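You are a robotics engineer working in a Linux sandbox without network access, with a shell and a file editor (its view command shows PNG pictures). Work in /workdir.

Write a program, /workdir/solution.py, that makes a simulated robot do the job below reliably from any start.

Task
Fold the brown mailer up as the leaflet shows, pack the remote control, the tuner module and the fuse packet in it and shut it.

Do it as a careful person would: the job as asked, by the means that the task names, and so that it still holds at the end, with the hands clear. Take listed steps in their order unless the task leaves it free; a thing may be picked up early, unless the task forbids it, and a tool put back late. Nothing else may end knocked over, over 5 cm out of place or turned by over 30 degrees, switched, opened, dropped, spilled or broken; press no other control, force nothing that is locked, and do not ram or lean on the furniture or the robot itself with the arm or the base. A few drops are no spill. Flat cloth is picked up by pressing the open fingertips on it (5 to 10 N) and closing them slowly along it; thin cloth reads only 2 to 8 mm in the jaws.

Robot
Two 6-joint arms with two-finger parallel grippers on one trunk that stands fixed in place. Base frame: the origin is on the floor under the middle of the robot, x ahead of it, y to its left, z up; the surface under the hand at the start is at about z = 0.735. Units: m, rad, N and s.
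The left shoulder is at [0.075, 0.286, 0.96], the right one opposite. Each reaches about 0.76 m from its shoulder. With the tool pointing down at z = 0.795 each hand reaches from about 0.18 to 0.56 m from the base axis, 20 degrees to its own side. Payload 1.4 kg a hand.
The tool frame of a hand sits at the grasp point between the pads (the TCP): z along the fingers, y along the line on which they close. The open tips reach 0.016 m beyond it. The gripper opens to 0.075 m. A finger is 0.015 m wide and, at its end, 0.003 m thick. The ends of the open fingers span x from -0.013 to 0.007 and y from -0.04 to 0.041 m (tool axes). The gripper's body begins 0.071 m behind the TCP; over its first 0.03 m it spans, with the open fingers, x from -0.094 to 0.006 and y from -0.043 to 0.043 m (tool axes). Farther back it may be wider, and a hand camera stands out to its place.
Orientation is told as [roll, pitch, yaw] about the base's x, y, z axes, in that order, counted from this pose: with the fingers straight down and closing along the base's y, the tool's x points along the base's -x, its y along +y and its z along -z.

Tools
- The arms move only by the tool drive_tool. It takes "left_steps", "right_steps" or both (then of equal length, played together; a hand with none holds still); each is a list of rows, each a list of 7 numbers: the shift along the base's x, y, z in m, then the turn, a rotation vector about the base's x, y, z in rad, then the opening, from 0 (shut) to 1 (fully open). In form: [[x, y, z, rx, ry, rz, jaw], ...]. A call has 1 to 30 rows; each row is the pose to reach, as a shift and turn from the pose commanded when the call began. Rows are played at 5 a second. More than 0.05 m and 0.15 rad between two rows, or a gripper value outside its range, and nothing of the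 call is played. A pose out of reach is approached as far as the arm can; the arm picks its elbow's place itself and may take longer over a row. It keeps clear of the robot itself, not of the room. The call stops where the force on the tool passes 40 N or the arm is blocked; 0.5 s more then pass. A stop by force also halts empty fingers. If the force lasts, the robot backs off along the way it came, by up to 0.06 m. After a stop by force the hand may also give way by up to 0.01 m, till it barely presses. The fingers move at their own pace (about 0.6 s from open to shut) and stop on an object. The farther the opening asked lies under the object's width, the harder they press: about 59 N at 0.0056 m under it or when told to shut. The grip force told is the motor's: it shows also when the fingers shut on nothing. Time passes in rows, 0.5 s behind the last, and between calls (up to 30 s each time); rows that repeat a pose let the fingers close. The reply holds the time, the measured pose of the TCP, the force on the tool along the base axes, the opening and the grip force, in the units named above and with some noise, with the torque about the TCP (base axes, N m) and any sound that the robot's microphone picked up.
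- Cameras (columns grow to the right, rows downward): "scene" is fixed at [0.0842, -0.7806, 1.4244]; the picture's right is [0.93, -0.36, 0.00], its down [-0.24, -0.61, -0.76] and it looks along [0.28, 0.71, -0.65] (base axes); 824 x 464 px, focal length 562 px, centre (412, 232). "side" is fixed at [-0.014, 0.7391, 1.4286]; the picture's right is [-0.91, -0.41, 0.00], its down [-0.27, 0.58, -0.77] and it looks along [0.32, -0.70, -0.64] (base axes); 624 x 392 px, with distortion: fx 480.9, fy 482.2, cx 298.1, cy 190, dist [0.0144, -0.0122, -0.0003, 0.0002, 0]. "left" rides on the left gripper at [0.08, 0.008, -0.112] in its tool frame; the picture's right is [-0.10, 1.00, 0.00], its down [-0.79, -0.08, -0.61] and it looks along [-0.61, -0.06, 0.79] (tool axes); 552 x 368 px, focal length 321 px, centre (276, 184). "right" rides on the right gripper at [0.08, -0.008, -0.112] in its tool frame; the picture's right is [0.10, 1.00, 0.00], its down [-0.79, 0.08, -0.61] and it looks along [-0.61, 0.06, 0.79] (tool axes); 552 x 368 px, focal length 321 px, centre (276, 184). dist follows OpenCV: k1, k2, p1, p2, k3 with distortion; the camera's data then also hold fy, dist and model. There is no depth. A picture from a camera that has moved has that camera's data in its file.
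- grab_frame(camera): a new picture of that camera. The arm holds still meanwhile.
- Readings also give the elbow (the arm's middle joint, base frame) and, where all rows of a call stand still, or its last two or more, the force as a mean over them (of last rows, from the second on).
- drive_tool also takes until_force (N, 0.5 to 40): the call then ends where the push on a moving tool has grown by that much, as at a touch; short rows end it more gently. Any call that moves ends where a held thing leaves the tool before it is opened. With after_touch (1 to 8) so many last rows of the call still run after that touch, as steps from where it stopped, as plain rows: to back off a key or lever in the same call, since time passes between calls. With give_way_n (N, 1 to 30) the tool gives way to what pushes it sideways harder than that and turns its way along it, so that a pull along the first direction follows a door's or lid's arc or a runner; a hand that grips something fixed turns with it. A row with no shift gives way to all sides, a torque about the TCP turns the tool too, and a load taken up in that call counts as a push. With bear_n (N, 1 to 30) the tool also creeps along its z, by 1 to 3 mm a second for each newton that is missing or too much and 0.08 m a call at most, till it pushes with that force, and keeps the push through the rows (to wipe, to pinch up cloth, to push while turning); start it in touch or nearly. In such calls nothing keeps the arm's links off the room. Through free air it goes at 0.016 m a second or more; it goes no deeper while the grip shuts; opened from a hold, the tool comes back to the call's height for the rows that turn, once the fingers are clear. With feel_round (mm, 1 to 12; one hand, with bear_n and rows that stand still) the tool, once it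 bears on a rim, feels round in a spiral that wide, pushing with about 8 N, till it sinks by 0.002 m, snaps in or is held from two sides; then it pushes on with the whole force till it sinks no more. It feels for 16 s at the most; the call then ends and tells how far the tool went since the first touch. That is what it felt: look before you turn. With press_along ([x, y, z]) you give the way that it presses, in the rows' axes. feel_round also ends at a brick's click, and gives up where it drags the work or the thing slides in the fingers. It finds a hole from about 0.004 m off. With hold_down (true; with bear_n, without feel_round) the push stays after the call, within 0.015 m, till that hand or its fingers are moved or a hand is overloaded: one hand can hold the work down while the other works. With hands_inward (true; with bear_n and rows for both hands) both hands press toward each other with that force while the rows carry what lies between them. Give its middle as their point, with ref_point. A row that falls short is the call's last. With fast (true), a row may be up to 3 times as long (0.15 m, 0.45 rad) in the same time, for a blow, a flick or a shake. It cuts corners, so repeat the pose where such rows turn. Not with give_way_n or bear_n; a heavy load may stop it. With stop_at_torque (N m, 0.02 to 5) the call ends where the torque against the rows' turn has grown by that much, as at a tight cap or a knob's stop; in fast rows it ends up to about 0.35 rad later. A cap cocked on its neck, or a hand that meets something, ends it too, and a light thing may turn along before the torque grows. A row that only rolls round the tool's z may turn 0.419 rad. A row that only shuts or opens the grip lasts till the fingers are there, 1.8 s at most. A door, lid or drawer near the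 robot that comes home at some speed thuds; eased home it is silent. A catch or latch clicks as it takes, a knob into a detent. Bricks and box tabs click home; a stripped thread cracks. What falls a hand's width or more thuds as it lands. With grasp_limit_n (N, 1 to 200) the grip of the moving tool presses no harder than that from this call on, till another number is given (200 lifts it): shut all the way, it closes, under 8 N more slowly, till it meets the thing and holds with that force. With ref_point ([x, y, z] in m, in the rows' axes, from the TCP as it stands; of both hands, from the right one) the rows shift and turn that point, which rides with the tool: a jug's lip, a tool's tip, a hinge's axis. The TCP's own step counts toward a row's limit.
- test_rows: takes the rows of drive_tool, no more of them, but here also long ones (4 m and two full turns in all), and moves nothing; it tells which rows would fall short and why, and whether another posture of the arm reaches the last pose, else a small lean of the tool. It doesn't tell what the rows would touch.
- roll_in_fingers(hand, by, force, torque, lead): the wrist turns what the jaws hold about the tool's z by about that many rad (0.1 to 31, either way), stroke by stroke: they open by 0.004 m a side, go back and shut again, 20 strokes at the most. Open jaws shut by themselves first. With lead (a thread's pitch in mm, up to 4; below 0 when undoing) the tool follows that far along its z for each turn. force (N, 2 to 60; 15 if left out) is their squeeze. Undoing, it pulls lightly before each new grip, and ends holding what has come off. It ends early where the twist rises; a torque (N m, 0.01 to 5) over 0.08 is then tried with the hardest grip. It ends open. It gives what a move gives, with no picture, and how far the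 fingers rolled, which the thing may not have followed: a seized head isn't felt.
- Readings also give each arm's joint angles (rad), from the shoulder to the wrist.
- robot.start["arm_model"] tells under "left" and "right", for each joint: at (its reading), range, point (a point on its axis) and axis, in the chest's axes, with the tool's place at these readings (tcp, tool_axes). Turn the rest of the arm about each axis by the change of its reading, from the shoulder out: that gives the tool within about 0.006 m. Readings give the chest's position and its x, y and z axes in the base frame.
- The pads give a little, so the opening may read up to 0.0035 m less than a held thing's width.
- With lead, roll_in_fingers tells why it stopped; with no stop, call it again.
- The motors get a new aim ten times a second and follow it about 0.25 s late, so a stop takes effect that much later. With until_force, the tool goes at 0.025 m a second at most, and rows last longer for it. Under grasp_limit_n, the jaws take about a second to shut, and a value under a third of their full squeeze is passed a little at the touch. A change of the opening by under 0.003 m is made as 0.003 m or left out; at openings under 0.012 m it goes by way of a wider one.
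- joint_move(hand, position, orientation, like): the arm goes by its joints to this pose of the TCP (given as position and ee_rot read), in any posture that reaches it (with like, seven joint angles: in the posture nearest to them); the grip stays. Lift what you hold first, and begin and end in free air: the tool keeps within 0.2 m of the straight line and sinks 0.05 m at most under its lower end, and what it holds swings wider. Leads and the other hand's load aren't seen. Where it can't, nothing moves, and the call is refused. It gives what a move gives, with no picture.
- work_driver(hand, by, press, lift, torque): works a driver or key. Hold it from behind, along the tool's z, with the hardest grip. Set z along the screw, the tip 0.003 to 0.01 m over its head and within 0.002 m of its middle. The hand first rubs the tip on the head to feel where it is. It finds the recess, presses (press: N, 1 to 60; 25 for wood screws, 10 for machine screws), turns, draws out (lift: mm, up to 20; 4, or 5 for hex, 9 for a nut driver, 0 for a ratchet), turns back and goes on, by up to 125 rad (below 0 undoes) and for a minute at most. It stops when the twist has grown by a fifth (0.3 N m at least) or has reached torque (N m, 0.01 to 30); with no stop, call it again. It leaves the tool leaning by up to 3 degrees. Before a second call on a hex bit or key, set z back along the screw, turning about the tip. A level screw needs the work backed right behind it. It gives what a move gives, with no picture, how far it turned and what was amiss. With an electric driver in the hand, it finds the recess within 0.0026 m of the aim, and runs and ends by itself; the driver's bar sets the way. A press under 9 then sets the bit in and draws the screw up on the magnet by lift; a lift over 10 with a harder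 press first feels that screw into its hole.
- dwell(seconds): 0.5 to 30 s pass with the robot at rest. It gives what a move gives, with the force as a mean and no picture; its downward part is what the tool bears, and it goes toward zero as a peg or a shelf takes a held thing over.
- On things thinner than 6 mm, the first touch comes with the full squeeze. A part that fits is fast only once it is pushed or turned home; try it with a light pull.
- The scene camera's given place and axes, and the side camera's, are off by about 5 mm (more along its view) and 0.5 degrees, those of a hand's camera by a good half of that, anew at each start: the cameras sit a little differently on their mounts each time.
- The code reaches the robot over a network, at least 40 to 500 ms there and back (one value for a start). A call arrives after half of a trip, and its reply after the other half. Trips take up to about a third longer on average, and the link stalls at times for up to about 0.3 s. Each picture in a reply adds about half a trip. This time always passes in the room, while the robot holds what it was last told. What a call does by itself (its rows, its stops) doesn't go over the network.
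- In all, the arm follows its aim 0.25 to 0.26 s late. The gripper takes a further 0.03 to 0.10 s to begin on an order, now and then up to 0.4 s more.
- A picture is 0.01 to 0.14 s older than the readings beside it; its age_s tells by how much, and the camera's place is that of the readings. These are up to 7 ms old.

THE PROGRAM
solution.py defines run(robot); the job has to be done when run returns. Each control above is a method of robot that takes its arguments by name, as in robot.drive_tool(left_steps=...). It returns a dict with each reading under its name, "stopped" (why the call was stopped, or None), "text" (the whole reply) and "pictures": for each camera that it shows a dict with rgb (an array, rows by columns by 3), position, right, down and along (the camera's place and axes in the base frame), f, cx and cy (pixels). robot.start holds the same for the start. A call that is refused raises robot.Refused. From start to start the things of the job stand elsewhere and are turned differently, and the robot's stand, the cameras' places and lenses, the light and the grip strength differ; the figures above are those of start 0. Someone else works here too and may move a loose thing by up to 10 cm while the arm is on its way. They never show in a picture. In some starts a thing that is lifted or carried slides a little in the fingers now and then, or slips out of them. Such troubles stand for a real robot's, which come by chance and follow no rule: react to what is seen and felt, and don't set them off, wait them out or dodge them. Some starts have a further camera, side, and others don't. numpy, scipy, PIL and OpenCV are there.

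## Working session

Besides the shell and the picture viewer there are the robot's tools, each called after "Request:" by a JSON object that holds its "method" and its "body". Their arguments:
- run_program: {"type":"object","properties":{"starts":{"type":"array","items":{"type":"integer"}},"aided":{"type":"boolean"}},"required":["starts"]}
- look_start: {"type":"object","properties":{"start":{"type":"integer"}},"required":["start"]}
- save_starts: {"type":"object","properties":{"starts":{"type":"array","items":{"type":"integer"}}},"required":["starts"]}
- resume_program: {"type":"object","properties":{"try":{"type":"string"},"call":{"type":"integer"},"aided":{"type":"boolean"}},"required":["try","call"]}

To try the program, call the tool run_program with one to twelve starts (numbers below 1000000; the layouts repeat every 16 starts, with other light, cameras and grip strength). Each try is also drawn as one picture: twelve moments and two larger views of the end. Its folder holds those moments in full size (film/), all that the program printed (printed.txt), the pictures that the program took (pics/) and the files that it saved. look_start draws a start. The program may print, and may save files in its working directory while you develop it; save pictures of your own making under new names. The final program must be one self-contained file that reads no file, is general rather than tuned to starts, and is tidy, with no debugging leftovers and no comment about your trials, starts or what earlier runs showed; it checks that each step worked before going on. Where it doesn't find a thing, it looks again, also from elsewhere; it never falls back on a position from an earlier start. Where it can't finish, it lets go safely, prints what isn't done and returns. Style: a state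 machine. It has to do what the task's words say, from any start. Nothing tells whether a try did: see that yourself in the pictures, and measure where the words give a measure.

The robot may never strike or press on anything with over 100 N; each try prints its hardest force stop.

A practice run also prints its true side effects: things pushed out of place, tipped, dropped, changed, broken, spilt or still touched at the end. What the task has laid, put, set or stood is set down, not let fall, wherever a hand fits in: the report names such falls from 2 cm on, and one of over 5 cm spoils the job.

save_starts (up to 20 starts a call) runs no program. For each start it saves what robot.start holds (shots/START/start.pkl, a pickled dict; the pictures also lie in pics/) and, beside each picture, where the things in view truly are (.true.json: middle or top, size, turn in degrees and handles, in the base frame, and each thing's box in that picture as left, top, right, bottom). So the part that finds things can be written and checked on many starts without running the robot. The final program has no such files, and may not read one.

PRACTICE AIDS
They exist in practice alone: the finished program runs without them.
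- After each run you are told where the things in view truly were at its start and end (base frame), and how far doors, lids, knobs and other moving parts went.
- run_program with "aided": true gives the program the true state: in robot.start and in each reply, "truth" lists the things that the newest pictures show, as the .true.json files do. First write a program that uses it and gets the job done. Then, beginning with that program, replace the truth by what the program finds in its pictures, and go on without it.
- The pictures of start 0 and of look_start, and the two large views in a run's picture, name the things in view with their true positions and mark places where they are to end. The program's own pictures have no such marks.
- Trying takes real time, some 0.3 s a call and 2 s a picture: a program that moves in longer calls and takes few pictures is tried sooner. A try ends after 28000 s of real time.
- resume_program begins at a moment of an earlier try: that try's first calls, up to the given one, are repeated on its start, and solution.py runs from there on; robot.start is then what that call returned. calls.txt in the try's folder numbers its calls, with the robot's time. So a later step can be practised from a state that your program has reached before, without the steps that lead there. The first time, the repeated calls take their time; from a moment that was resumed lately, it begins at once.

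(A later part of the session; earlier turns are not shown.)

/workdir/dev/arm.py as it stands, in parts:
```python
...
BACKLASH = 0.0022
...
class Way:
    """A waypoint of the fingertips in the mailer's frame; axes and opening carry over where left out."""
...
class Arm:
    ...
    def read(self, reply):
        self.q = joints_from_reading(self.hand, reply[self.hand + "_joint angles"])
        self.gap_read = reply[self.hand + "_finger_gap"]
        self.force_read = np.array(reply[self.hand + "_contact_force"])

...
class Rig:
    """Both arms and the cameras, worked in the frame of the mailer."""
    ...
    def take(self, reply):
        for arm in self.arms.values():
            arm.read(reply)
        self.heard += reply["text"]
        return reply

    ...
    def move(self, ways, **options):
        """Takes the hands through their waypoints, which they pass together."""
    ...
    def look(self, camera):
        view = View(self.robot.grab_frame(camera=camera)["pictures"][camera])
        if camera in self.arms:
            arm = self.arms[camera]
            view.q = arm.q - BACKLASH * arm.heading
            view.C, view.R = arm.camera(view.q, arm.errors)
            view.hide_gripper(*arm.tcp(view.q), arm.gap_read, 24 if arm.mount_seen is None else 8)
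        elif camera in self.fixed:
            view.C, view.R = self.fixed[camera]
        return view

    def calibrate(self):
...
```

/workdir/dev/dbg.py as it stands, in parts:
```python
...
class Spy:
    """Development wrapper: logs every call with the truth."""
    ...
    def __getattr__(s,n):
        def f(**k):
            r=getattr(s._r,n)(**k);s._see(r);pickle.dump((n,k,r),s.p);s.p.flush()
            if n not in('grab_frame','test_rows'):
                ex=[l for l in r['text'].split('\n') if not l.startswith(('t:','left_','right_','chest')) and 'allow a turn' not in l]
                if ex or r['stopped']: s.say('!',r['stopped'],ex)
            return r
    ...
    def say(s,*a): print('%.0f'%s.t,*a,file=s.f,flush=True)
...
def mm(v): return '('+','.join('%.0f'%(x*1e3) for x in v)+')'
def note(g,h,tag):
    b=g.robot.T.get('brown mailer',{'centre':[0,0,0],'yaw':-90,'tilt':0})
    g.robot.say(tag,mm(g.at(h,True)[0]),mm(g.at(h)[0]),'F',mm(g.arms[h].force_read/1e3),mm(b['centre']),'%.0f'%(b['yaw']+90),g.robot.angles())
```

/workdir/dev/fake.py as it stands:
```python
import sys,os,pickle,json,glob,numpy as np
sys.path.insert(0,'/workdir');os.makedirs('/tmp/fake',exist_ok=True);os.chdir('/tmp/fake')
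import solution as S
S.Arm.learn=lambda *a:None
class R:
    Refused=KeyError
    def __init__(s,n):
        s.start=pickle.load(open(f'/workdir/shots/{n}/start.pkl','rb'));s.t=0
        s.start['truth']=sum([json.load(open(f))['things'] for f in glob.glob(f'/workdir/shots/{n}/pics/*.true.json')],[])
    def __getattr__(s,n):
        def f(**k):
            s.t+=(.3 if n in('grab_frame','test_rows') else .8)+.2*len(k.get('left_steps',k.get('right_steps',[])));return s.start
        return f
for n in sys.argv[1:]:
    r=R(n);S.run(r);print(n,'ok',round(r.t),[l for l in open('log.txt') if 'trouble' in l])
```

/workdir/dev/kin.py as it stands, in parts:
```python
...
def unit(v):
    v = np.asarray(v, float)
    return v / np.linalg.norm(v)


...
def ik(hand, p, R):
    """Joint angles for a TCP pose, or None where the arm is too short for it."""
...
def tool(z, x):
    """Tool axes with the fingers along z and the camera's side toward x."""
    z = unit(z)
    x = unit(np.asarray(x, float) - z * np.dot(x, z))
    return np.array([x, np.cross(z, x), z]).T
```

Request:
{"method": "run_program", "body": {"starts": [8,11,12,13,5,7], "aided": true}}

```text
start 8: the program ran to its end; ended at 36 s after 27 calls; force stops 2, the hardest at 40 N; side effects: pk mailer is still touched; picture: runs/006_start8/film.png
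truly, at the start (base frame, m): brown mailer middle [0.36, 0.005, 0.747], turned -90.0 degrees; remote control middle [0.419, 0.387, 0.754], turned -159.0 degrees; brown mailer inside top [0.364, 0.005, 0.749], turned -90.0 degrees; tuner module middle [0.575, -0.282, 0.754], turned 179.0 degrees; fuse packet middle [0.358, -0.346, 0.754], turned -142.0 degrees; brown mailer left front ear middle [0.269, 0.124, 0.747], turned to -0.0 degrees (shut 90.0, open 0.0); brown mailer right front ear middle [0.271, -0.116, 0.747], turned to -0.0 degrees (shut 90.0, open 0.0); brown mailer right wall top middle [0.362, -0.168, 0.747], turned to -0.0 degrees (shut 90.0, open 0.0); brown mailer right outer wall middle [0.361, -0.129, 0.747], turned to 0.0 degrees (shut 90.0, open 0.0); brown mailer right inner wall middle [0.362, -0.206, 0.747], turned to -0.0 degrees (shut 90.0, open 0.0); brown mailer front wall middle [0.269, 0.004, 0.747], turned to 0.0 degrees (shut 90.0, open 0.0); brown mailer left outer wall middle [0.359, 0.139, 0.747], turned to 0.0 degrees (shut 90.0, open 0.0); brown mailer left wall top middle [0.359, 0.178, 0.747], turned to -0.0 degrees (shut 90.0, open 0.0); brown mailer left inner wall middle [0.359, 0.216, 0.747], turned to -0.0 degrees (shut 90.0, open 0.0); brown mailer right back ear middle [0.452, -0.115, 0.747], turned to 0.0 degrees (shut 90.0, open 0.0); brown mailer left back ear middle [0.45, 0.125, 0.747], turned to 0.0 degrees (shut 90.0, open 0.0)
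truly, at the end (base frame, m): brown mailer middle [0.361, 0.005, 0.747], turned -90.0 degrees; remote control middle [0.419, 0.387, 0.754], turned -159.0 degrees; brown mailer inside top [0.365, 0.005, 0.749], turned -90.0 degrees; tuner module middle [0.575, -0.281, 0.754], turned 179.0 degrees; fuse packet middle [0.358, -0.346, 0.754], turned -142.0 degrees; brown mailer left outer wall middle [0.36, 0.139, 0.747], turned to 0.0 degrees (shut 90.0, open 0.0); brown mailer right back ear middle [0.452, -0.115, 0.747], turned to -0.0 degrees (shut 90.0, open 0.0); brown mailer right wall top middle [0.362, -0.168, 0.747], turned to -0.0 degrees (shut 90.0, open 0.0); brown mailer right inner wall middle [0.362, -0.206, 0.747], turned to -0.0 degrees (shut 90.0, open 0.0); brown mailer left front ear middle [0.269, 0.124, 0.748], turned to 0.0 degrees (shut 90.0, open 0.0); brown mailer left wall top middle [0.359, 0.178, 0.747], turned to -0.0 degrees (shut 90.0, open 0.0); brown mailer right outer wall middle [0.361, -0.129, 0.747], turned to 0.0 degrees (shut 90.0, open 0.0); brown mailer left back ear middle [0.45, 0.125, 0.748], turned to 0.0 degrees (shut 90.0, open 0.0); brown mailer front wall middle [0.269, 0.004, 0.748], turned to 0.0 degrees (shut 90.0, open 0.0); black work board middle [0.44, 0.005, 0.74], turned -90.0 degrees; brown mailer back wall middle [0.453, 0.005, 0.747], turned to -0.0 degrees (shut 90.0, open 0.0)
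truly, parts that move: brown mailer left front ear turns from 90 (shut) to 0 (open) degrees: -0 at the start, -0 to -0 on the way, 0 at the end; brown mailer right front ear turns from 90 (shut) to 0 (open) degrees: -0 at the start, -0 to -0 on the way, -0 at the end; brown mailer right wall top turns from 90 (shut) to 0 (open) degrees: -0 at the start, -0 to -0 on the way, -0 at the end; brown mailer right outer wall turns from 90 (shut) to 0 (open) degrees: 0 at the start, 0 to 0 on the way, 0 at the end; brown mailer right inner wall turns from 90 (shut) to 0 (open) degrees: -0 at the start, -0 to -0 on the way, -0 at the end; brown mailer front wall turns from 90 (shut) to 0 (open) degrees: 0 at the start, 0 to 0 on the way, 0 at the end; brown mailer left outer wall turns from 90 (shut) to 0 (open) degrees: 0 at the start, 0 to 0 on the way, 0 at the end; brown mailer left wall top turns from 90 (shut) to 0 (open) degrees: -0 at the start, -0 to -0 on the way, -0 at the end

start 11: the program ran to its end; ended at 42 s after 27 calls; force stops 1, the hardest at 40 N; side effects: pk mailer is still touched; picture: runs/006_start11/film.png
truly, at the start (base frame, m): brown mailer middle [0.361, -0.005, 0.747], turned -89.0 degrees; remote control middle [0.348, 0.371, 0.754], turned 121.0 degrees; brown mailer inside top [0.365, -0.004, 0.749], turned -89.0 degrees; tuner module middle [0.524, -0.369, 0.754], turned 142.0 degrees; fuse packet middle [0.392, -0.407, 0.754], turned 145.0 degrees; brown mailer left inner wall middle [0.359, 0.207, 0.747], turned to -0.0 degrees (shut 90.0, open 0.0); brown mailer left wall top middle [0.359, 0.168, 0.747], turned to -0.0 degrees (shut 90.0, open 0.0); brown mailer left outer wall middle [0.359, 0.129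, 0.747], turned to 0.0 degrees (shut 90.0, open 0.0); brown mailer left front ear middle [0.269, 0.115, 0.747], turned to -0.0 degrees (shut 90.0, open 0.0); brown mailer left back ear middle [0.45, 0.116, 0.747], turned to 0.0 degrees (shut 90.0, open 0.0); brown mailer right inner wall middle [0.363, -0.216, 0.747], turned to -0.0 degrees (shut 90.0, open 0.0)
truly, at the end (base frame, m): brown mailer middle [0.36, 0.003, 0.747], turned -93.0 degrees; remote control middle [0.348, 0.371, 0.754], turned 121.0 degrees; brown mailer inside top [0.364, 0.002, 0.749], turned -93.0 degrees; tuner module middle [0.524, -0.369, 0.754], turned 142.0 degrees; fuse packet middle [0.392, -0.407, 0.754], turned 145.0 degrees; brown mailer left outer wall middle [0.367, 0.136, 0.747], turned to 0.0 degrees (shut 90.0, open 0.0); brown mailer right back ear middle [0.443, -0.122, 0.748], turned to 0.1 degrees (shut 90.0, open 0.0); brown mailer left front ear middle [0.276, 0.128, 0.748], turned to 0.1 degrees (shut 90.0, open 0.0); brown mailer front wall middle [0.268, 0.008, 0.748], turned to 0.2 degrees (shut 90.0, open 0.0); brown mailer right lid wing middle [0.535, -0.121, 0.748], turned to 0.0 degrees (shut 90.0, open 0.0); brown mailer left wall top middle [0.369, 0.175, 0.748], turned to -0.0 degrees (shut 90.0, open 0.0); black work board middle [0.441, -0.004, 0.74], turned -89.0 degrees; brown mailer left back ear middle [0.457, 0.118, 0.748], turned to 0.1 degrees (shut 90.0, open 0.0); brown mailer right wall top middle [0.35, -0.17, 0.748], turned to 0.7 degrees (shut 90.0, open 0.0); brown mailer right inner wall middle [0.348, -0.208, 0.748], turned to 0.8 degrees (shut 90.0, open 0.0); brown mailer back wall middle [0.452, -0.002, 0.747], turned to -0.0 degrees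 (shut 90.0, open 0.0)
truly, parts that move: brown mailer left inner wall turns from 90 (shut) to 0 (open) degrees: -0 at the start, -0 to -0 on the way, -0 at the end; brown mailer left wall top turns from 90 (shut) to 0 (open) degrees: -0 at the start, -0 to -0 on the way, -0 at the end; brown mailer left outer wall turns from 90 (shut) to 0 (open) degrees: 0 at the start, 0 to 0 on the way, 0 at the end; brown mailer left front ear turns from 90 (shut) to 0 (open) degrees: -0 at the start, -0 to 0.1 on the way, 0.1 at the end; brown mailer left back ear turns from 90 (shut) to 0 (open) degrees: 0 at the start, 0 to 0.1 on the way, 0.1 at the end; brown mailer right inner wall turns from 90 (shut) to 0 (open) degrees: -0 at the start, -0 to 1.2 on the way, 0.8 at the end; brown mailer right outer wall turns from 90 (shut) to 0 (open) degrees: 0 at the start, 0 to 0.6 on the way, 0 at the end; brown mailer right front ear turns from 90 (shut) to 0 (open) degrees: -0 at the start, -0 to -0 on the way, -0 at the end

start 12: the program ran to its end; ended at 41 s after 28 calls; force stops 0; side effects: pk mailer is still touched; picture: runs/006_start12/film.png
truly, at the start (base frame, m): brown mailer middle [0.367, -0.02, 0.747], turned -90.0 degrees; remote control middle [0.41, 0.402, 0.754], turned 123.0 degrees; brown mailer inside top [0.371, -0.02, 0.749], turned -90.0 degrees; tuner module middle [0.517, -0.24, 0.754], turned 100.0 degrees; fuse packet middle [0.377, -0.439, 0.754], turned -29.0 degrees; brown mailer right inner wall middle [0.367, -0.231, 0.747], turned to -0.0 degrees (shut 90.0, open 0.0); brown mailer right wall top middle [0.367, -0.193, 0.747], turned to -0.0 degrees (shut 90.0, open 0.0); brown mailer right outer wall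 middle [0.367, -0.154, 0.747], turned to 0.0 degrees (shut 90.0, open 0.0); brown mailer right front ear middle [0.276, -0.14, 0.747], turned to -0.0 degrees (shut 90.0, open 0.0); brown mailer right back ear middle [0.458, -0.14, 0.747], turned to 0.0 degrees (shut 90.0, open 0.0); brown mailer front wall middle [0.275, -0.02, 0.747], turned to 0.0 degrees (shut 90.0, open 0.0); brown mailer right lid wing middle [0.549, -0.134, 0.747], turned to 0.0 degrees (shut 90.0, open 0.0); brown mailer left inner wall middle [0.367, 0.191, 0.747], turned to -0.0 degrees (shut 90.0, open 0.0); black work board middle [0.447, -0.02, 0.74], turned -90.0 degrees; brown mailer back wall middle [0.459, -0.02, 0.747], turned to -0.0 degrees (shut 90.0, open 0.0); brown mailer left wall top middle [0.367, 0.153, 0.747], turned to -0.0 degrees (shut 90.0, open 0.0)
truly, at the end (base frame, m): brown mailer middle [0.367, -0.02, 0.747], turned -90.0 degrees; remote control middle [0.41, 0.402, 0.754], turned 123.0 degrees; brown mailer inside top [0.371, -0.02, 0.749], turned -90.0 degrees; tuner module middle [0.517, -0.24, 0.754], turned 100.0 degrees; fuse packet middle [0.377, -0.439, 0.754], turned -29.0 degrees; brown mailer right back ear middle [0.458, -0.14, 0.747], turned to -0.0 degrees (shut 90.0, open 0.0); brown mailer left outer wall middle [0.367, 0.114, 0.747], turned to 0.0 degrees (shut 90.0, open 0.0); brown mailer left front ear middle [0.277, 0.1, 0.747], turned to 0.0 degrees (shut 90.0, open 0.0); brown mailer right wall top middle [0.367, -0.193, 0.748], turned to 1.0 degrees (shut 90.0, open 0.0); brown mailer right outer wall middle [0.367, -0.154, 0.747], turned to 0.2 degrees (shut 90.0, open 0.0); brown mailer left wall top middle [0.367, 0.153, 0.747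], turned to -0.0 degrees (shut 90.0, open 0.0); brown mailer left back ear middle [0.458, 0.1, 0.747], turned to 0.0 degrees (shut 90.0, open 0.0); brown mailer right inner wall middle [0.367, -0.231, 0.749], turned to 1.1 degrees (shut 90.0, open 0.0); brown mailer front wall middle [0.276, -0.02, 0.747], turned to 0.0 degrees (shut 90.0, open 0.0); black work board middle [0.447, -0.02, 0.74], turned -90.0 degrees; brown mailer right lid wing middle [0.549, -0.134, 0.747], turned to -0.0 degrees (shut 90.0, open 0.0)
truly, parts that move: brown mailer right inner wall turns from 90 (shut) to 0 (open) degrees: -0 at the start, -0 to 1.6 on the way, 1.1 at the end; brown mailer right wall top turns from 90 (shut) to 0 (open) degrees: -0 at the start, -0 to 1.7 on the way, 1 at the end; brown mailer right outer wall turns from 90 (shut) to 0 (open) degrees: 0 at the start, 0 to 1.3 on the way, 0.2 at the end; brown mailer right front ear turns from 90 (shut) to 0 (open) degrees: -0 at the start, -0 to 0.2 on the way, 0.2 at the end; brown mailer right back ear turns from 90 (shut) to 0 (open) degrees: 0 at the start, -0.1 to 0 on the way, -0 at the end; brown mailer front wall turns from 90 (shut) to 0 (open) degrees: 0 at the start, 0 to 0 on the way, 0 at the end; brown mailer right lid wing turns from 90 (shut) to 0 (open) degrees: 0 at the start, 0 to 0 on the way, -0 at the end; brown mailer left inner wall turns from 90 (shut) to 0 (open) degrees: -0 at the start, -0 to -0 on the way, -0 at the end

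start 13: the program ran to its end; ended at 49 s after 30 calls; force stops 0; side effects: pk mailer is still touched; picture: runs/006_start13/film.png
truly, at the start (base frame, m): brown mailer middle [0.361, -0.002, 0.747], turned -91.0 degrees; remote control middle [0.435, 0.416, 0.754], turned -142.0 degrees; brown mailer inside top [0.365, -0.002, 0.749], turned -91.0 degrees; tuner module middle [0.471, -0.368, 0.754], turned 106.0 degrees; fuse packet middle [0.304, -0.357, 0.754], turned 150.0 degrees; brown mailer right inner wall middle [0.359, -0.214, 0.747], turned to -0.0 degrees (shut 90.0, open 0.0); brown mailer left outer wall middle [0.362, 0.132, 0.747], turned to 0.0 degrees (shut 90.0, open 0.0); brown mailer left front ear middle [0.272, 0.119, 0.747], turned to -0.0 degrees (shut 90.0, open 0.0); brown mailer right wall top middle [0.359, -0.175, 0.747], turned to -0.0 degrees (shut 90.0, open 0.0); brown mailer left wall top middle [0.363, 0.17, 0.747], turned to -0.0 degrees (shut 90.0, open 0.0); brown mailer left inner wall middle [0.363, 0.209, 0.747], turned to -0.0 degrees (shut 90.0, open 0.0); brown mailer right outer wall middle [0.359, -0.136, 0.747], turned to 0.0 degrees (shut 90.0, open 0.0); brown mailer front wall middle [0.269, -0.001, 0.747], turned to 0.0 degrees (shut 90.0, open 0.0); brown mailer left back ear middle [0.453, 0.117, 0.747], turned to 0.0 degrees (shut 90.0, open 0.0); brown mailer right back ear middle [0.45, -0.124, 0.747], turned to 0.0 degrees (shut 90.0, open 0.0); brown mailer right front ear middle [0.269, -0.122, 0.747], turned to -0.0 degrees (shut 90.0, open 0.0)
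truly, at the end (base frame, m): brown mailer middle [0.361, -0.002, 0.747], turned -91.0 degrees; remote control middle [0.435, 0.416, 0.754], turned -142.0 degrees; brown mailer inside top [0.365, -0.002, 0.749], turned -91.0 degrees; tuner module middle [0.471, -0.368, 0.754], turned 106.0 degrees; fuse packet middle [0.304, -0.357, 0.754], turned 150.0 degrees; brown mailer right back ear middle [0.45, -0.122, 0.755], turned to 16.7 degrees (shut 90.0, open 0.0); brown mailer left outer wall middle [0.363, 0.132, 0.747], turned to 0.0 degrees (shut 90.0, open 0.0); brown mailer right wall top middle [0.359, -0.175, 0.748], turned to -0.6 degrees (shut 90.0, open 0.0); brown mailer right outer wall middle [0.36, -0.136, 0.748], turned to 0.6 degrees (shut 90.0, open 0.0); brown mailer left front ear middle [0.272, 0.119, 0.747], turned to 0.0 degrees (shut 90.0, open 0.0); brown mailer right inner wall middle [0.359, -0.213, 0.748], turned to -0.5 degrees (shut 90.0, open 0.0); brown mailer left wall top middle [0.364, 0.171, 0.747], turned to -0.0 degrees (shut 90.0, open 0.0); brown mailer left back ear middle [0.453, 0.117, 0.747], turned to 0.1 degrees (shut 90.0, open 0.0); brown mailer right lid wing middle [0.542, -0.118, 0.747], turned to -0.0 degrees (shut 90.0, open 0.0); black work board middle [0.441, -0.003, 0.74], turned -91.0 degrees; brown mailer front wall middle [0.27, -0.001, 0.747], turned to 0.0 degrees (shut 90.0, open 0.0)
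truly, parts that move: brown mailer right inner wall turns from 90 (shut) to 0 (open) degrees: -0 at the start, -0.6 to 12.9 on the way, -0.5 at the end; brown mailer left outer wall turns from 90 (shut) to 0 (open) degrees: 0 at the start, 0 to 0.1 on the way, 0 at the end; brown mailer left front ear turns from 90 (shut) to 0 (open) degrees: -0 at the start, -0 to -0 on the way, 0 at the end; brown mailer right wall top turns from 90 (shut) to 0 (open) degrees: -0 at the start, -0.6 to 13 on the way, -0.6 at the end; brown mailer left wall top turns from 90 (shut) to 0 (open) degrees: -0 at the start, -0 to -0 on the way, -0 at the end; brown mailer left inner wall turns from 90 (shut) to 0 (open) degrees: -0 at the start, -0 to -0 on the way, -0 at the end; brown mailer right outer wall turns from 90 (shut) to 0 (open) degrees: 0 at the start, 0 to 0.6 on the way, 0.6 at the end; brown mailer front wall turns from 90 (shut) to 0 (open) degrees: 0 at the start, 0 to 0 on the way, 0 at the end

start 5: the program ran to its end; ended at 40 s after 27 calls; force stops 1, the hardest at 40 N; side effects: pk mailer is still touched; picture: runs/006_start5/film.png
truly, at the start (base frame, m): brown mailer middle [0.417, -0.02, 0.747], turned -90.0 degrees; remote control middle [0.424, 0.367, 0.754], turned -68.0 degrees; brown mailer inside top [0.421, -0.02, 0.749], turned -90.0 degrees; tuner module middle [0.599, -0.338, 0.754], turned 10.0 degrees; fuse packet middle [0.553, -0.439, 0.754], turned 62.0 degrees; brown mailer left front ear middle [0.326, 0.1, 0.747], turned to -0.0 degrees (shut 90.0, open 0.0); brown mailer left outer wall middle [0.417, 0.114, 0.747], turned to 0.0 degrees (shut 90.0, open 0.0); brown mailer left wall top middle [0.417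, 0.153, 0.747], turned to -0.0 degrees (shut 90.0, open 0.0); brown mailer left inner wall middle [0.417, 0.191, 0.747], turned to -0.0 degrees (shut 90.0, open 0.0); brown mailer front wall middle [0.325, -0.02, 0.747], turned to 0.0 degrees (shut 90.0, open 0.0); brown mailer left back ear middle [0.508, 0.1, 0.747], turned to 0.0 degrees (shut 90.0, open 0.0); black work board middle [0.497, -0.02, 0.74], turned -90.0 degrees; brown mailer back wall middle [0.509, -0.02, 0.747], turned to -0.0 degrees (shut 90.0, open 0.0); brown mailer right front ear middle [0.326, -0.14, 0.747], turned to -0.0 degrees (shut 90.0, open 0.0); brown mailer left lid wing middle [0.599, 0.093, 0.747], turned to 0.0 degrees (shut 90.0, open 0.0); brown mailer right outer wall middle [0.417, -0.154, 0.747], turned to 0.0 degrees (shut 90.0, open 0.0)
truly, at the end (base frame, m): brown mailer middle [0.418, -0.012, 0.747], turned -89.0 degrees; remote control middle [0.424, 0.367, 0.754], turned -68.0 degrees; brown mailer inside top [0.422, -0.012, 0.749], turned -89.0 degrees; tuner module middle [0.599, -0.338, 0.754], turned 10.0 degrees; fuse packet middle [0.553, -0.439, 0.754], turned 62.0 degrees; brown mailer left outer wall middle [0.416, 0.122, 0.747], turned to 0.0 degrees (shut 90.0, open 0.0); brown mailer right back ear middle [0.511, -0.131, 0.748], turned to 0.1 degrees (shut 90.0, open 0.0); brown mailer right wall top middle [0.421, -0.185, 0.748], turned to 0.7 degrees (shut 90.0, open 0.0); brown mailer right inner wall middle [0.422, -0.223, 0.748], turned to 0.7 degrees (shut 90.0, open 0.0); brown mailer left front ear middle [0.326, 0.106, 0.748], turned to 0.0 degrees (shut 90.0, open 0.0); brown mailer right outer wall middle [0.421, -0.146, 0.747], turned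 to -0.0 degrees (shut 90.0, open 0.0); brown mailer front wall middle [0.327, -0.014, 0.748], turned to 0.0 degrees (shut 90.0, open 0.0); brown mailer left wall top middle [0.415, 0.16, 0.748], turned to -0.0 degrees (shut 90.0, open 0.0); brown mailer left back ear middle [0.507, 0.109, 0.748], turned to 0.1 degrees (shut 90.0, open 0.0); black work board middle [0.497, -0.02, 0.74], turned -90.0 degrees; brown mailer back wall middle [0.511, -0.011, 0.747], turned to 0.0 degrees (shut 90.0, open 0.0)
truly, parts that move: brown mailer left front ear turns from 90 (shut) to 0 (open) degrees: -0 at the start, -0 to -0 on the way, 0 at the end; brown mailer left outer wall turns from 90 (shut) to 0 (open) degrees: 0 at the start, 0 to 0 on the way, 0 at the end; brown mailer left wall top turns from 90 (shut) to 0 (open) degrees: -0 at the start, -0 to -0 on the way, -0 at the end; brown mailer left inner wall turns from 90 (shut) to 0 (open) degrees: -0 at the start, -0 to -0 on the way, -0 at the end; brown mailer front wall turns from 90 (shut) to 0 (open) degrees: 0 at the start, 0 to 0.1 on the way, 0 at the end; brown mailer left back ear turns from 90 (shut) to 0 (open) degrees: 0 at the start, 0 to 0.1 on the way, 0.1 at the end; brown mailer back wall turns from 90 (shut) to 0 (open) degrees: -0 at the start, -0 to -0 on the way, 0 at the end; brown mailer right front ear turns from 90 (shut) to 0 (open) degrees: -0 at the start, -0 to 0.2 on the way, 0.2 at the end

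start 7: the program ran to its end; ended at 39 s after 29 calls; force stops 1, the hardest at 40 N; side effects: pk mailer is still touched; picture: runs/006_start7/film.png
truly, at the start (base frame, m): brown mailer middle [0.412, -0.028, 0.747], turned -90.0 degrees; remote control middle [0.399, 0.334, 0.754], turned 65.0 degrees; brown mailer inside top [0.416, -0.028, 0.749], turned -90.0 degrees; tuner module middle [0.544, -0.389, 0.754], turned 32.0 degrees; fuse packet middle [0.38, -0.353, 0.754], turned -96.0 degrees; brown mailer right front ear middle [0.322, -0.148, 0.747], turned to -0.0 degrees (shut 90.0, open 0.0); brown mailer right wall top middle [0.412, -0.2, 0.747], turned to -0.0 degrees (shut 90.0, open 0.0); brown mailer right outer wall middle [0.412, -0.162, 0.747], turned to 0.0 degrees (shut 90.0, open 0.0); brown mailer right inner wall middle [0.412, -0.239, 0.747], turned to -0.0 degrees (shut 90.0, open 0.0); brown mailer right back ear middle [0.503, -0.148, 0.747], turned to 0.0 degrees (shut 90.0, open 0.0); brown mailer front wall middle [0.32, -0.028, 0.747], turned to 0.0 degrees (shut 90.0, open 0.0); black work board middle [0.492, -0.027, 0.74], turned -90.0 degrees; brown mailer back wall middle [0.504, -0.027, 0.747], turned to -0.0 degrees (shut 90.0, open 0.0); brown mailer right lid wing middle [0.594, -0.141, 0.747], turned to 0.0 degrees (shut 90.0, open 0.0); brown mailer left inner wall middle [0.412, 0.184, 0.747], turned to -0.0 degrees (shut 90.0, open 0.0); brown mailer left front ear middle [0.321, 0.092, 0.747], turned to -0.0 degrees (shut 90.0, open 0.0)
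truly, at the end (base frame, m): brown mailer middle [0.412, -0.022, 0.747], turned -90.0 degrees; remote control middle [0.399, 0.334, 0.754], turned 65.0 degrees; brown mailer inside top [0.416, -0.022, 0.749], turned -90.0 degrees; tuner module middle [0.544, -0.389, 0.754], turned 32.0 degrees; fuse packet middle [0.38, -0.353, 0.754], turned -96.0 degrees; brown mailer right back ear middle [0.503, -0.141, 0.748], turned to 1.1 degrees (shut 90.0, open 0.0); brown mailer left outer wall middle [0.411, 0.112, 0.748], turned to 0.1 degrees (shut 90.0, open 0.0); brown mailer right wall top middle [0.413, -0.194, 0.748], turned to 0.6 degrees (shut 90.0, open 0.0); brown mailer right inner wall middle [0.413, -0.233, 0.749], turned to 0.8 degrees (shut 90.0, open 0.0); brown mailer right outer wall middle [0.413, -0.156, 0.748], turned to 0.0 degrees (shut 90.0, open 0.0); brown mailer left front ear middle [0.32, 0.098, 0.748], turned to 0.0 degrees (shut 90.0, open 0.0); brown mailer left wall top middle [0.411, 0.151, 0.748], turned to -0.1 degrees (shut 90.0, open 0.0); brown mailer left back ear middle [0.502, 0.099, 0.748], turned to 0.1 degrees (shut 90.0, open 0.0); black work board middle [0.492, -0.028, 0.74], turned -90.0 degrees; brown mailer front wall middle [0.32, -0.022, 0.748], turned to 0.1 degrees (shut 90.0, open 0.0); brown mailer back wall middle [0.504, -0.021, 0.747], turned to 0.0 degrees (shut 90.0, open 0.0)
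truly, parts that move: brown mailer right front ear turns from 90 (shut) to 0 (open) degrees: -0 at the start, -0 to 1.1 on the way, 1.1 at the end; brown mailer right wall top turns from 90 (shut) to 0 (open) degrees: -0 at the start, -0 to 1 on the way, 0.6 at the end; brown mailer right outer wall turns from 90 (shut) to 0 (open) degrees: 0 at the start, 0 to 0.5 on the way, 0 at the end; brown mailer right inner wall turns from 90 (shut) to 0 (open) degrees: -0 at the start, -0 to 1.1 on the way, 0.8 at the end; brown mailer right back ear turns from 90 (shut) to 0 (open) degrees: 0 at the start, 0 to 1.1 on the way, 1.1 at the end; brown mailer front wall turns from 90 (shut) to 0 (open) degrees: 0 at the start, 0 to 0.1 on the way, 0.1 at the end; brown mailer back wall turns from 90 (shut) to 0 (open) degrees: -0 at the start, -0 to -0 on the way, 0 at the end; brown mailer right lid wing turns from 90 (shut) to 0 (open) degrees: 0 at the start, 0 to 0 on the way, 0 at the end
```

```bash
cd /workdir; for d in runs/005*; do echo $d $(date -r $d/log.txt +%T); cat $d/log.txt; done
```

```text
runs/005*date: 'runs/005*/log.txt': No such file or directory
cat: 'runs/005*/log.txt': No such file or directory
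```

```bash
cd /workdir; for d in runs/006*; do echo $d $(date -r $d/log.txt +%T); cut -c1-170 $d/log.txt; done
```

```text
runs/006_start11 00:35:41
16 left 4 (6,-4,-5,-8,33,-10,-18,-18,-5,-2,0,2,9,-5,2) True
16 right 4 (-16,-4,-0,28,-22,32,-12,-1,-5,-0,-1,-3,-15,-0,-3) True
16 real 39.072667837142944
19 hold (-0,60,3) (-6,61,4) F (-2,2,16) (361,-5,747) 1 
26 side open65 in (-0,-208,18) (1,-233,15) F (-1,-18,6) (361,-5,747) 1 
27 side open65 up (0,-208,33) (1,-232,18) F (2,-13,-2) (361,-4,747) 1 riw=1
28 side open65 off (-0,-261,38) (-0,-263,32) F (-3,1,1) (361,-4,747) 1 riw=1 rwt=1
32 ! stopped in row 4 (right hand): the force on the tool passed its limit at 40 N (the readings are from after the stop); the commanded pose is now the measured one ['st
32 trouble a move was cut short
32 ear open65 in (-92,-137,14) (-92,-137,14) F (-0,-0,1) (361,-4,747) 1 rwt=1 riw=1
33 ! None ['stops so far: 1, the hardest at 40 N']
33 ear open65 up (-87,-110,33) (-90,-111,32) F (2,-0,-2) (360,3,747) -3 rwt=1 riw=1
35 ! None ['stops so far: 1, the hardest at 40 N']
35 ear open65 off (-87,-163,38) (-83,-164,36) F (-1,1,1) (360,3,747) -3 riw=1 rwt=1
37 ! None ['stops so far: 1, the hardest at 40 N']
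39 ! None ['stops so far: 1, the hardest at 40 N']
39 ear open65 roll in (91,-110,18) (98,-118,20) F (1,-6,4) (360,3,747) -3 rwt=1
40 ! None ['stops so far: 1, the hardest at 40 N']
40 ear open65 roll up (91,-110,33) (90,-109,28) F (4,-1,-2) (360,3,747) -3 rwt=1
42 ! None ['stops so far: 1, the hardest at 40 N']
42 ear open65 roll off (91,-163,38) (94,-166,33) F (-3,1,2) (360,3,747) -3 rwt=1 riw=1
42 real 125.0919861793518
runs/006_start12 00:35:42
15 left 4 (8,-0,-1,5,14,-46,-4,-18,-3,0,-3,-0,8,-1,5) True
15 right 4 (-15,-1,4,15,-1,89,-1,-6,-3,-2,1,5,-16,-6,-2) True
15 real 39.2876935005188
18 hold (-0,60,3) (-5,63,4) F (-1,2,16) (367,-20,747) 0 
24 side open35 in (0,-191,17) (1,-217,13) F (2,-12,7) (367,-20,747) 0 
25 side open35 up (0,-191,32) (-1,-217,20) F (-0,-7,-1) (367,-20,747) 0 riw=2 rwt=2 row=1
27 side open35 off (0,-244,37) (-0,-249,33) F (-2,1,2) (367,-20,747) 0 riw=1 rwt=1
31 ear open35 in (-87,-93,17) (-97,-128,11) F (-2,-20,26) (367,-20,747) 0 rwt=1 riw=1
32 ear open35 up (-87,-93,32) (-93,-101,29) F (-0,-1,-1) (367,-20,747) 0 rwt=1
33 ear open35 off (-87,-146,37) (-87,-146,37) F (-1,-1,-2) (367,-20,747) 0 rwt=1 riw=1
37 ear open35 lift push (87,-121,17) (82,-121,17) F (-0,-6,5) (367,-20,747) 0 rwt=1 riw=1
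38 ear open35 lift lift (87,-120,27) (85,-103,36) F (0,1,-1) (367,-20,747) 0 rwt=1
40 ear open35 lift more (87,-109,50) (84,-99,49) F (-0,-1,-1) (367,-20,747) 0 rwt=1
41 ear open35 lift off (87,-146,37) (85,-148,36) F (-0,-0,1) (367,-20,747) 0 rwt=1 riw=1
41 real 124.66881513595581
runs/006_start13 00:36:49
17 left 4 (6,0,3,47,35,33,6,-6,-4,-4,-3,1,11,-3,3) True
17 right 4 (-3,9,18,53,-10,80,18,2,-0,0,-0,0,-12,-8,-2) True
17 real 37.02107644081116
21 hold (-0,60,3) (-5,64,3) F (-0,3,15) (361,-2,747) -1 
27 side vert push (-0,-244,0) (-6,-247,-3) F (-2,-7,-0) (361,-2,747) -1 
28 side vert lift (-0,-243,10) (-6,-246,9) F (-2,-7,-1) (361,-2,747) -1 riw=4 rwt=4
30 side vert more (-0,-232,33) (-5,-240,29) F (-1,-7,-1) (361,-2,747) -1 riw=13 rwt=13
32 side vert off (-0,-269,20) (-5,-272,18) F (0,0,1) (361,-2,747) -1 
36 ear vert push (-87,-146,0) (-89,-147,-1) F (-2,-7,2) (361,-2,747) -1 
37 ear vert lift (-87,-145,10) (-88,-146,9) F (-1,-7,-2) (361,-2,747) -1 rfe=10
38 ear vert more (-87,-134,33) (-77,-115,32) F (-0,0,-1) (361,-2,747) -1 rfe=3
40 ear vert off (-87,-171,20) (-92,-173,17) F (2,2,-1) (361,-2,747) -1 rfe=3
44 ear vert-15 push (87,-146,0) (85,-147,-2) F (-4,-9,1) (361,-2,747) -1 rbe=1
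46 ear vert-15 lift (87,-145,10) (86,-146,11) F (1,-6,-2) (361,-2,747) -1 rbe=15
47 ear vert-15 more (87,-134,33) (87,-136,32) F (-0,-6,1) (361,-2,747) -1 rbe=41
49 ear vert-15 off (87,-171,20) (84,-174,14) F (3,0,-2) (361,-2,747) -1 rbe=17
49 real 131.70968890190125
runs/006_start5 00:36:26
15 left 4 (3,-2,5,44,38,-36,22,-2,-4,-5,1,-1,8,-3,5) True
15 right 4 (-13,-2,0,30,-5,-11,17,9,-3,-4,4,1,-13,1,-5) True
15 real 35.488507986068726
18 hold (-0,60,3) (-5,62,3) F (-2,1,14) (417,-20,747) 0 
25 side open50 hard in (-0,-200,19) (2,-225,15) F (1,-17,9) (417,-20,747) 0 
26 side open50 hard up (-0,-200,34) (1,-226,18) F (0,-8,-2) (417,-20,747) 0 
27 side open50 hard off (-0,-253,39) (-0,-258,33) F (-2,2,1) (417,-20,747) 0 riw=1 rwt=1
31 ! stopped in row 4 (right hand): the force on the tool passed its limit at 40 N (the readings are from after the stop); the commanded pose is now the measured one ['st
31 trouble a move was cut short
31 ear open50 hard in (-87,-134,17) (-87,-134,17) F (1,1,1) (417,-20,747) 0 rwt=1 riw=1
32 ! None ['stops so far: 1, the hardest at 40 N']
32 ear open50 hard up (-87,-102,34) (-92,-108,27) F (3,0,-2) (416,-18,747) -2 rwt=1 riw=1
33 ! None ['stops so far: 1, the hardest at 40 N']
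33 ear open50 hard off (-87,-155,39) (-87,-159,36) F (-2,2,1) (416,-18,747) -2 rwt=1 riw=1
36 ! None ['stops so far: 1, the hardest at 40 N']
37 ! None ['stops so far: 1, the hardest at 40 N']
37 ear open50 light in (87,-102,19) (92,-123,19) F (4,-8,4) (418,-14,747) 0 rwt=1 riw=1
38 ! None ['stops so far: 1, the hardest at 40 N']
38 ear open50 light up (87,-102,34) (93,-120,23) F (5,-5,-2) (418,-13,747) 1 rbe=5 rwt=1 riw=1
39 ! None ['stops so far: 1, the hardest at 40 N']
39 ear open50 light off (87,-155,39) (86,-160,33) F (-4,0,1) (418,-12,747) 1 rwt=1 riw=1
39 real 106.67468810081482
runs/006_start7 00:35:41
13 left 4 (-1,-1,-0,25,11,-51,2,-9,-3,2,-3,-3,3,4,2) True
13 right 4 (-19,-3,1,41,25,-58,3,-7,-6,-1,0,-1,-13,-6,-2) True
13 real 36.19357681274414
16 hold (-0,60,3) (-4,63,5) F (-1,2,15) (412,-28,747) 0 
22 side closed25 lift push (-0,-244,0) (-3,-244,-2) F (2,-7,-2) (412,-28,747) 0 
23 side closed25 lift lift (0,-243,10) (-2,-217,19) F (-0,0,-2) (412,-27,747) 0 riw=1 rwt=1
24 side closed25 lift more (0,-232,33) (-1,-209,37) F (1,-1,-2) (412,-27,747) 0 riw=1 rwt=1
25 side closed25 lift off (0,-269,20) (-2,-269,18) F (-3,1,0) (412,-28,747) 0 riw=1 rwt=1
29 ear closed25 lift push (-87,-146,0) (-95,-144,-3) F (-1,-6,1) (411,-27,747) -1 rwt=1 riw=1
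30 ear closed25 lift lift (-87,-145,10) (-81,-126,19) F (-1,0,-2) (411,-27,747) -1 rfe=1 rwt=1 riw=1
31 ear closed25 lift more (-87,-134,33) (-86,-118,36) F (-1,0,-2) (411,-27,747) -1 rfe=1 rwt=1 riw=1
32 ear closed25 lift off (-87,-171,20) (-91,-166,21) F (1,0,0) (411,-27,747) -1 rfe=1 rwt=1 riw=1
37 ! stopped in row 5 (right hand): the force on the tool passed its limit at 40 N (the readings are from after the stop); the commanded pose is now the measured one ['st
37 trouble a move was cut short
37 ear closed25 hard in (87,-146,1) (87,-146,1) F (-0,-0,-0) (412,-22,747) 0 rbe=1 riw=1
38 ! None ['stops so far: 1, the hardest at 40 N']
38 ear closed25 hard up (87,-118,15) (88,-115,11) F (1,-0,-1) (412,-22,747) 0 rbe=1
39 ! None ['stops so far: 1, the hardest at 40 N']
39 ear closed25 hard off (87,-171,20) (84,-171,12) F (4,-0,-0) (412,-22,747) 0 rbe=1 riw=1
39 real 122.54676032066345
runs/006_start8 00:35:32
13 left 4 (4,1,6,58,-19,-37,7,12,-4,1,1,-3,9,-2,2) True
13 right 4 (-12,2,3,-97,-24,37,-35,19,0,-6,3,5,-11,-12,-4) True
13 real 34.72417855262756
16 hold (-0,60,3) (-7,63,3) F (-0,1,14) (360,5,747) 0 
22 ! stopped in row 4 (right hand): the force on the tool passed its limit at 40 N (the readings are from after the stop); the commanded pose is now the measured one ['st
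22 trouble a move was cut short
22 side closed55 in (5,-248,1) (5,-248,1) F (-2,1,1) (360,5,747) 0 
23 ! None ['stops so far: 1, the hardest at 40 N']
23 side closed55 up (0,-216,15) (-7,-217,10) F (2,-0,-0) (360,5,747) 0 
24 ! None ['stops so far: 1, the hardest at 40 N']
24 side closed55 off (-0,-269,20) (-2,-273,13) F (-2,2,1) (360,5,747) 0 
26 ! None ['stops so far: 1, the hardest at 40 N']
28 ! stopped in row 3 (right hand): the force on the tool passed its limit at 40 N (the readings are from after the stop); the commanded pose is now the measured one ['st
28 trouble a move was cut short
28 ear closed55 in (-94,-154,-3) (-94,-154,-3) F (-0,1,1) (361,5,747) 0 
29 ! None ['stops so far: 2, the hardest at 40 N']
29 ear closed55 up (-87,-118,15) (-89,-120,15) F (2,-1,-1) (361,5,747) 0 
30 ! None ['stops so far: 2, the hardest at 40 N']
30 ear closed55 off (-87,-171,20) (-85,-173,17) F (-2,1,2) (361,5,747) 0 
32 ! None ['stops so far: 2, the hardest at 40 N']
34 ! None ['stops so far: 2, the hardest at 40 N']
34 ear closed55 roll in (87,-118,-0) (86,-117,-1) F (2,-2,0) (361,5,747) 0 
35 ! None ['stops so far: 2, the hardest at 40 N']
35 ear closed55 roll up (87,-118,15) (82,-118,8) F (3,-0,-2) (361,5,747) 0 
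36 ! None ['stops so far: 2, the hardest at 40 N']
36 ear closed55 roll off (87,-171,20) (88,-175,15) F (-4,1,1) (361,5,747) 0 
36 real 115.94550466537476
```

```bash
cd /workdir
cd dev && python3 - <<'E'
s=open('arm.py').read()
s=s.replace("""            view.q = arm.q - BACKLASH * arm.heading
""","""            R = view.R @ arm.mount_R.T
            q = ik(camera, view.C - R @ arm.mount_p, R)
            arm.q = arm.q if q is None else q
            view.q = arm.q - BACKLASH * arm.heading
""")
open('arm.py','w').write(s)
s=open('dbg.py').read()
s=s.replace("('t:','left_','right_','chest')","('t:','left_','right_','chest','stop')")
open('dbg.py','w').write(s)
E
cat > exp4.py <<'E'
def run(robot):
    r=Spy(robot);g=Rig(r);L,R_='left','right'
    c0=np.array(r.T['brown mailer']['centre']);var={(360,5):0,(361,-5):1,(367,-20):2,(361,-2):3,(417,-20):4,(412,-28):5,(317,-20):6,(310,-45):7}[tuple((c0[:2]*1e3).round().astype(int))]
    g.calibrate()
    r.say([mm(a.errors[9:]) for a in g.arms.values()])
    Z=np.array([0,0,1.])
    def go(tag,*w,h=R_):
        try: g.move({h:list(w)})
        except Trouble as e: r.say('trouble',e)
        if tag: note(g,h,tag)
    def tl(d,tilt,xs): return tool(np.array([*d,0.])*np.sin(np.radians(tilt))-Z*np.cos(np.radians(tilt)),xs)
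    def arc(h,d,r,a,off=.003): a=np.radians(a);d=np.array([*d,0.]);return np.array([*h,.0015])+(-d*np.cos(a)+Z*np.sin(a))*r+(-d*np.sin(a)-Z*np.cos(a))*off
    def lift(tag,h,d,rad,R,top=50,F=5):
        D=np.array([*d,0.]);e=arc(h,d,rad,0,.0015)
        go(tag+' lift',Way(e-D*.012+Z*.03,R,0,speed=.2,swing=True),Way(e-D*.012,force=-2*Z,speed=.06),Way(e,force=D*F-2*Z,speed=.04),Way(force=D*F),
           *[Way(arc(h,d,rad,a,.0015),force=F*unit(arc(h,d,0,a)-arc(h,d,1,a+5*0))+Z*.7,speed=.04) for a in range(10,top+1,10)])
        go(tag+' off',Way(arc(h,d,rad,top)-D*.02),Way(e-D*.02+Z*.015))
    def fold(tag,h,d,rad,R,a0,top,wait=0,r1=None,F=0):
        D=np.array([*d,0.]);r1=r1 or rad-.012
        go(tag+str(top),Way(arc(h,d,rad+.012,a0,0),R),Way(arc(h,d,rad-.012,a0,0)),*[Way(arc(h,d,r1,a),speed=.08) for a in np.linspace(a0+15,top,int((top-a0)/18))],Way(force=-F*Z))
        if wait: g.take(r.dwell(seconds=wait));note(g,R_,'held')
        if top>150: g.look('scene')
        go('off',*[Way(arc(h,d,r1,a,.006)) for a in np.linspace(top,top*.4,5)[1:]],Way(arc(h,d,rad+.02,top*.35)))
    RH=tool([0,-.6,-1],[0,1,0])
    def hold(p): g.move({L:[Way([*p,.03],RH,.07,speed=.2,swing=True),Way([*p,.003],speed=.06),Way(force=[0,0,-10],rows=2)]})
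    X=[-1,0,0];Y=(0,1);PX=(1,0);NY=[0,-1,0]
    hold((0,.06 if var in(0,1,3) else .16))
    if var==0:
        h=(-.085,-.095);lift('ear',h,Y,.051,tl(Y,-12,X));g.look('right')
        for a0,top,w in((0,90,0),(20,90,0),(20,90,8),(20,135,0)): fold('ear',h,Y,.051,tl(Y,40,X),a0,top,w)
    if var==1:
        h=(.085,-.095);lift('ear',h,Y,.051,tl(Y,-12,X));g.look('right')
        for a0,top,w,F in((0,150,0,0),(40,178,0,1),(40,178,0,10)): fold('ear',h,Y,.051,tl(Y,40,X),a0,top,w,F=F)
        g.take(r.dwell(seconds=8));note(g,R_,'later')
    if var==2:
        h=(-.0565,-.04);lift('front',h,PX,.0705,tl(PX,-12,NY));g.look('right')
        for a0,top,w in((0,90,0),(20,135,0),(40,178,0)): fold('front',h,PX,.0705,tl(PX,35,NY),a0,top,w)
        g.look('scene');g.look('right')
    if var==3:
        h=(0,-.1725);lift('inner',h,Y,.0715,tl(Y,-12,X),60);g.look('right')
        fold('inner',h,Y,.0715,tl(Y,45,X),0,90)
        fold('outer',(0,-.098),Y,.0715,tl(Y,45,X),5,90)
        fold('outer',(0,-.098),Y,.0715,tl(Y,45,X),20,120)
        g.look('scene')
    if var==4:
        h=(-.0565,-.04);lift('front back-edge',h,PX,.0705,tl(PX,14,X));g.look('right')
        go('unhold',Way([0,.2,.08]),h=L)
        for a0,top,w in((0,90,0),(20,135,0),(40,178,0)): fold('front',h,PX,.0705,tl(PX,35,NY),a0,top,w)
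    if var==5:
        h=(-.085,-.095);lift('ear -20',h,Y,.051,tl(Y,-20,X),70)
        h=(.085,-.095);lift('ear -12 3N',h,Y,.051,tl(Y,-12,X),60,3)
        go('unhold',Way([0,.2,.08]),h=L)
        go('press',Way([0,-.03,.07]),Way([0,0,.02],tool([.2,.2,-1],[-1,0,0]),.07),Way([0,0,.003]),Way(force=-5*Z))
        go('drag',Way([-.07,.02,.003],force=[-2,0,-5],speed=.05));go('up',Way([-.07,0.02,.1]))
    if var in(6,7):
        x,y,rad=(.19,-.087,.062) if var==6 else (.095,-.095,.051)
        lift('wing',(x,y),Y,rad,tl(Y,-12,X));g.look('right')
        R=tl(Y,55,X)
        go('under',Way([x,y-rad-.012,.004],R),Way([x,y-rad+.018,.003],speed=.05))
        go('up',Way([x,y-.028,.025],speed=.05));go('in',Way([x-.003,y-.01,.04 if var==6 else .028],speed=.05));go('in',Way([x-.005,y+.02,.05 if var==6 else .03],speed=.05))
        g.look('right');g.look('scene')
        for a in(60,90,130):
            go(f'back{a}',*[Way(arc((.0565,-.06),(-1,0),.058,b,.008),tl(Y,55,X)) for b in(a-20,a)])
        go('off',Way([.11,-.06,.04]));g.look('scene')
E
cat kin.py vis.py arm.py dbg.py exp4.py > ../solution.py; python3 fake.py 8 11 12 13 5 7 0 6
```

```text
8 ok 47 []
11 ok 46 []
12 ok 45 []
13 ok 45 []
5 ok 50 []
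7 ok 44 []
0 ok 34 ['0 trouble the right hand does not reach\n', '0 trouble the right hand does not reach\n']
6 ok 41 []
```

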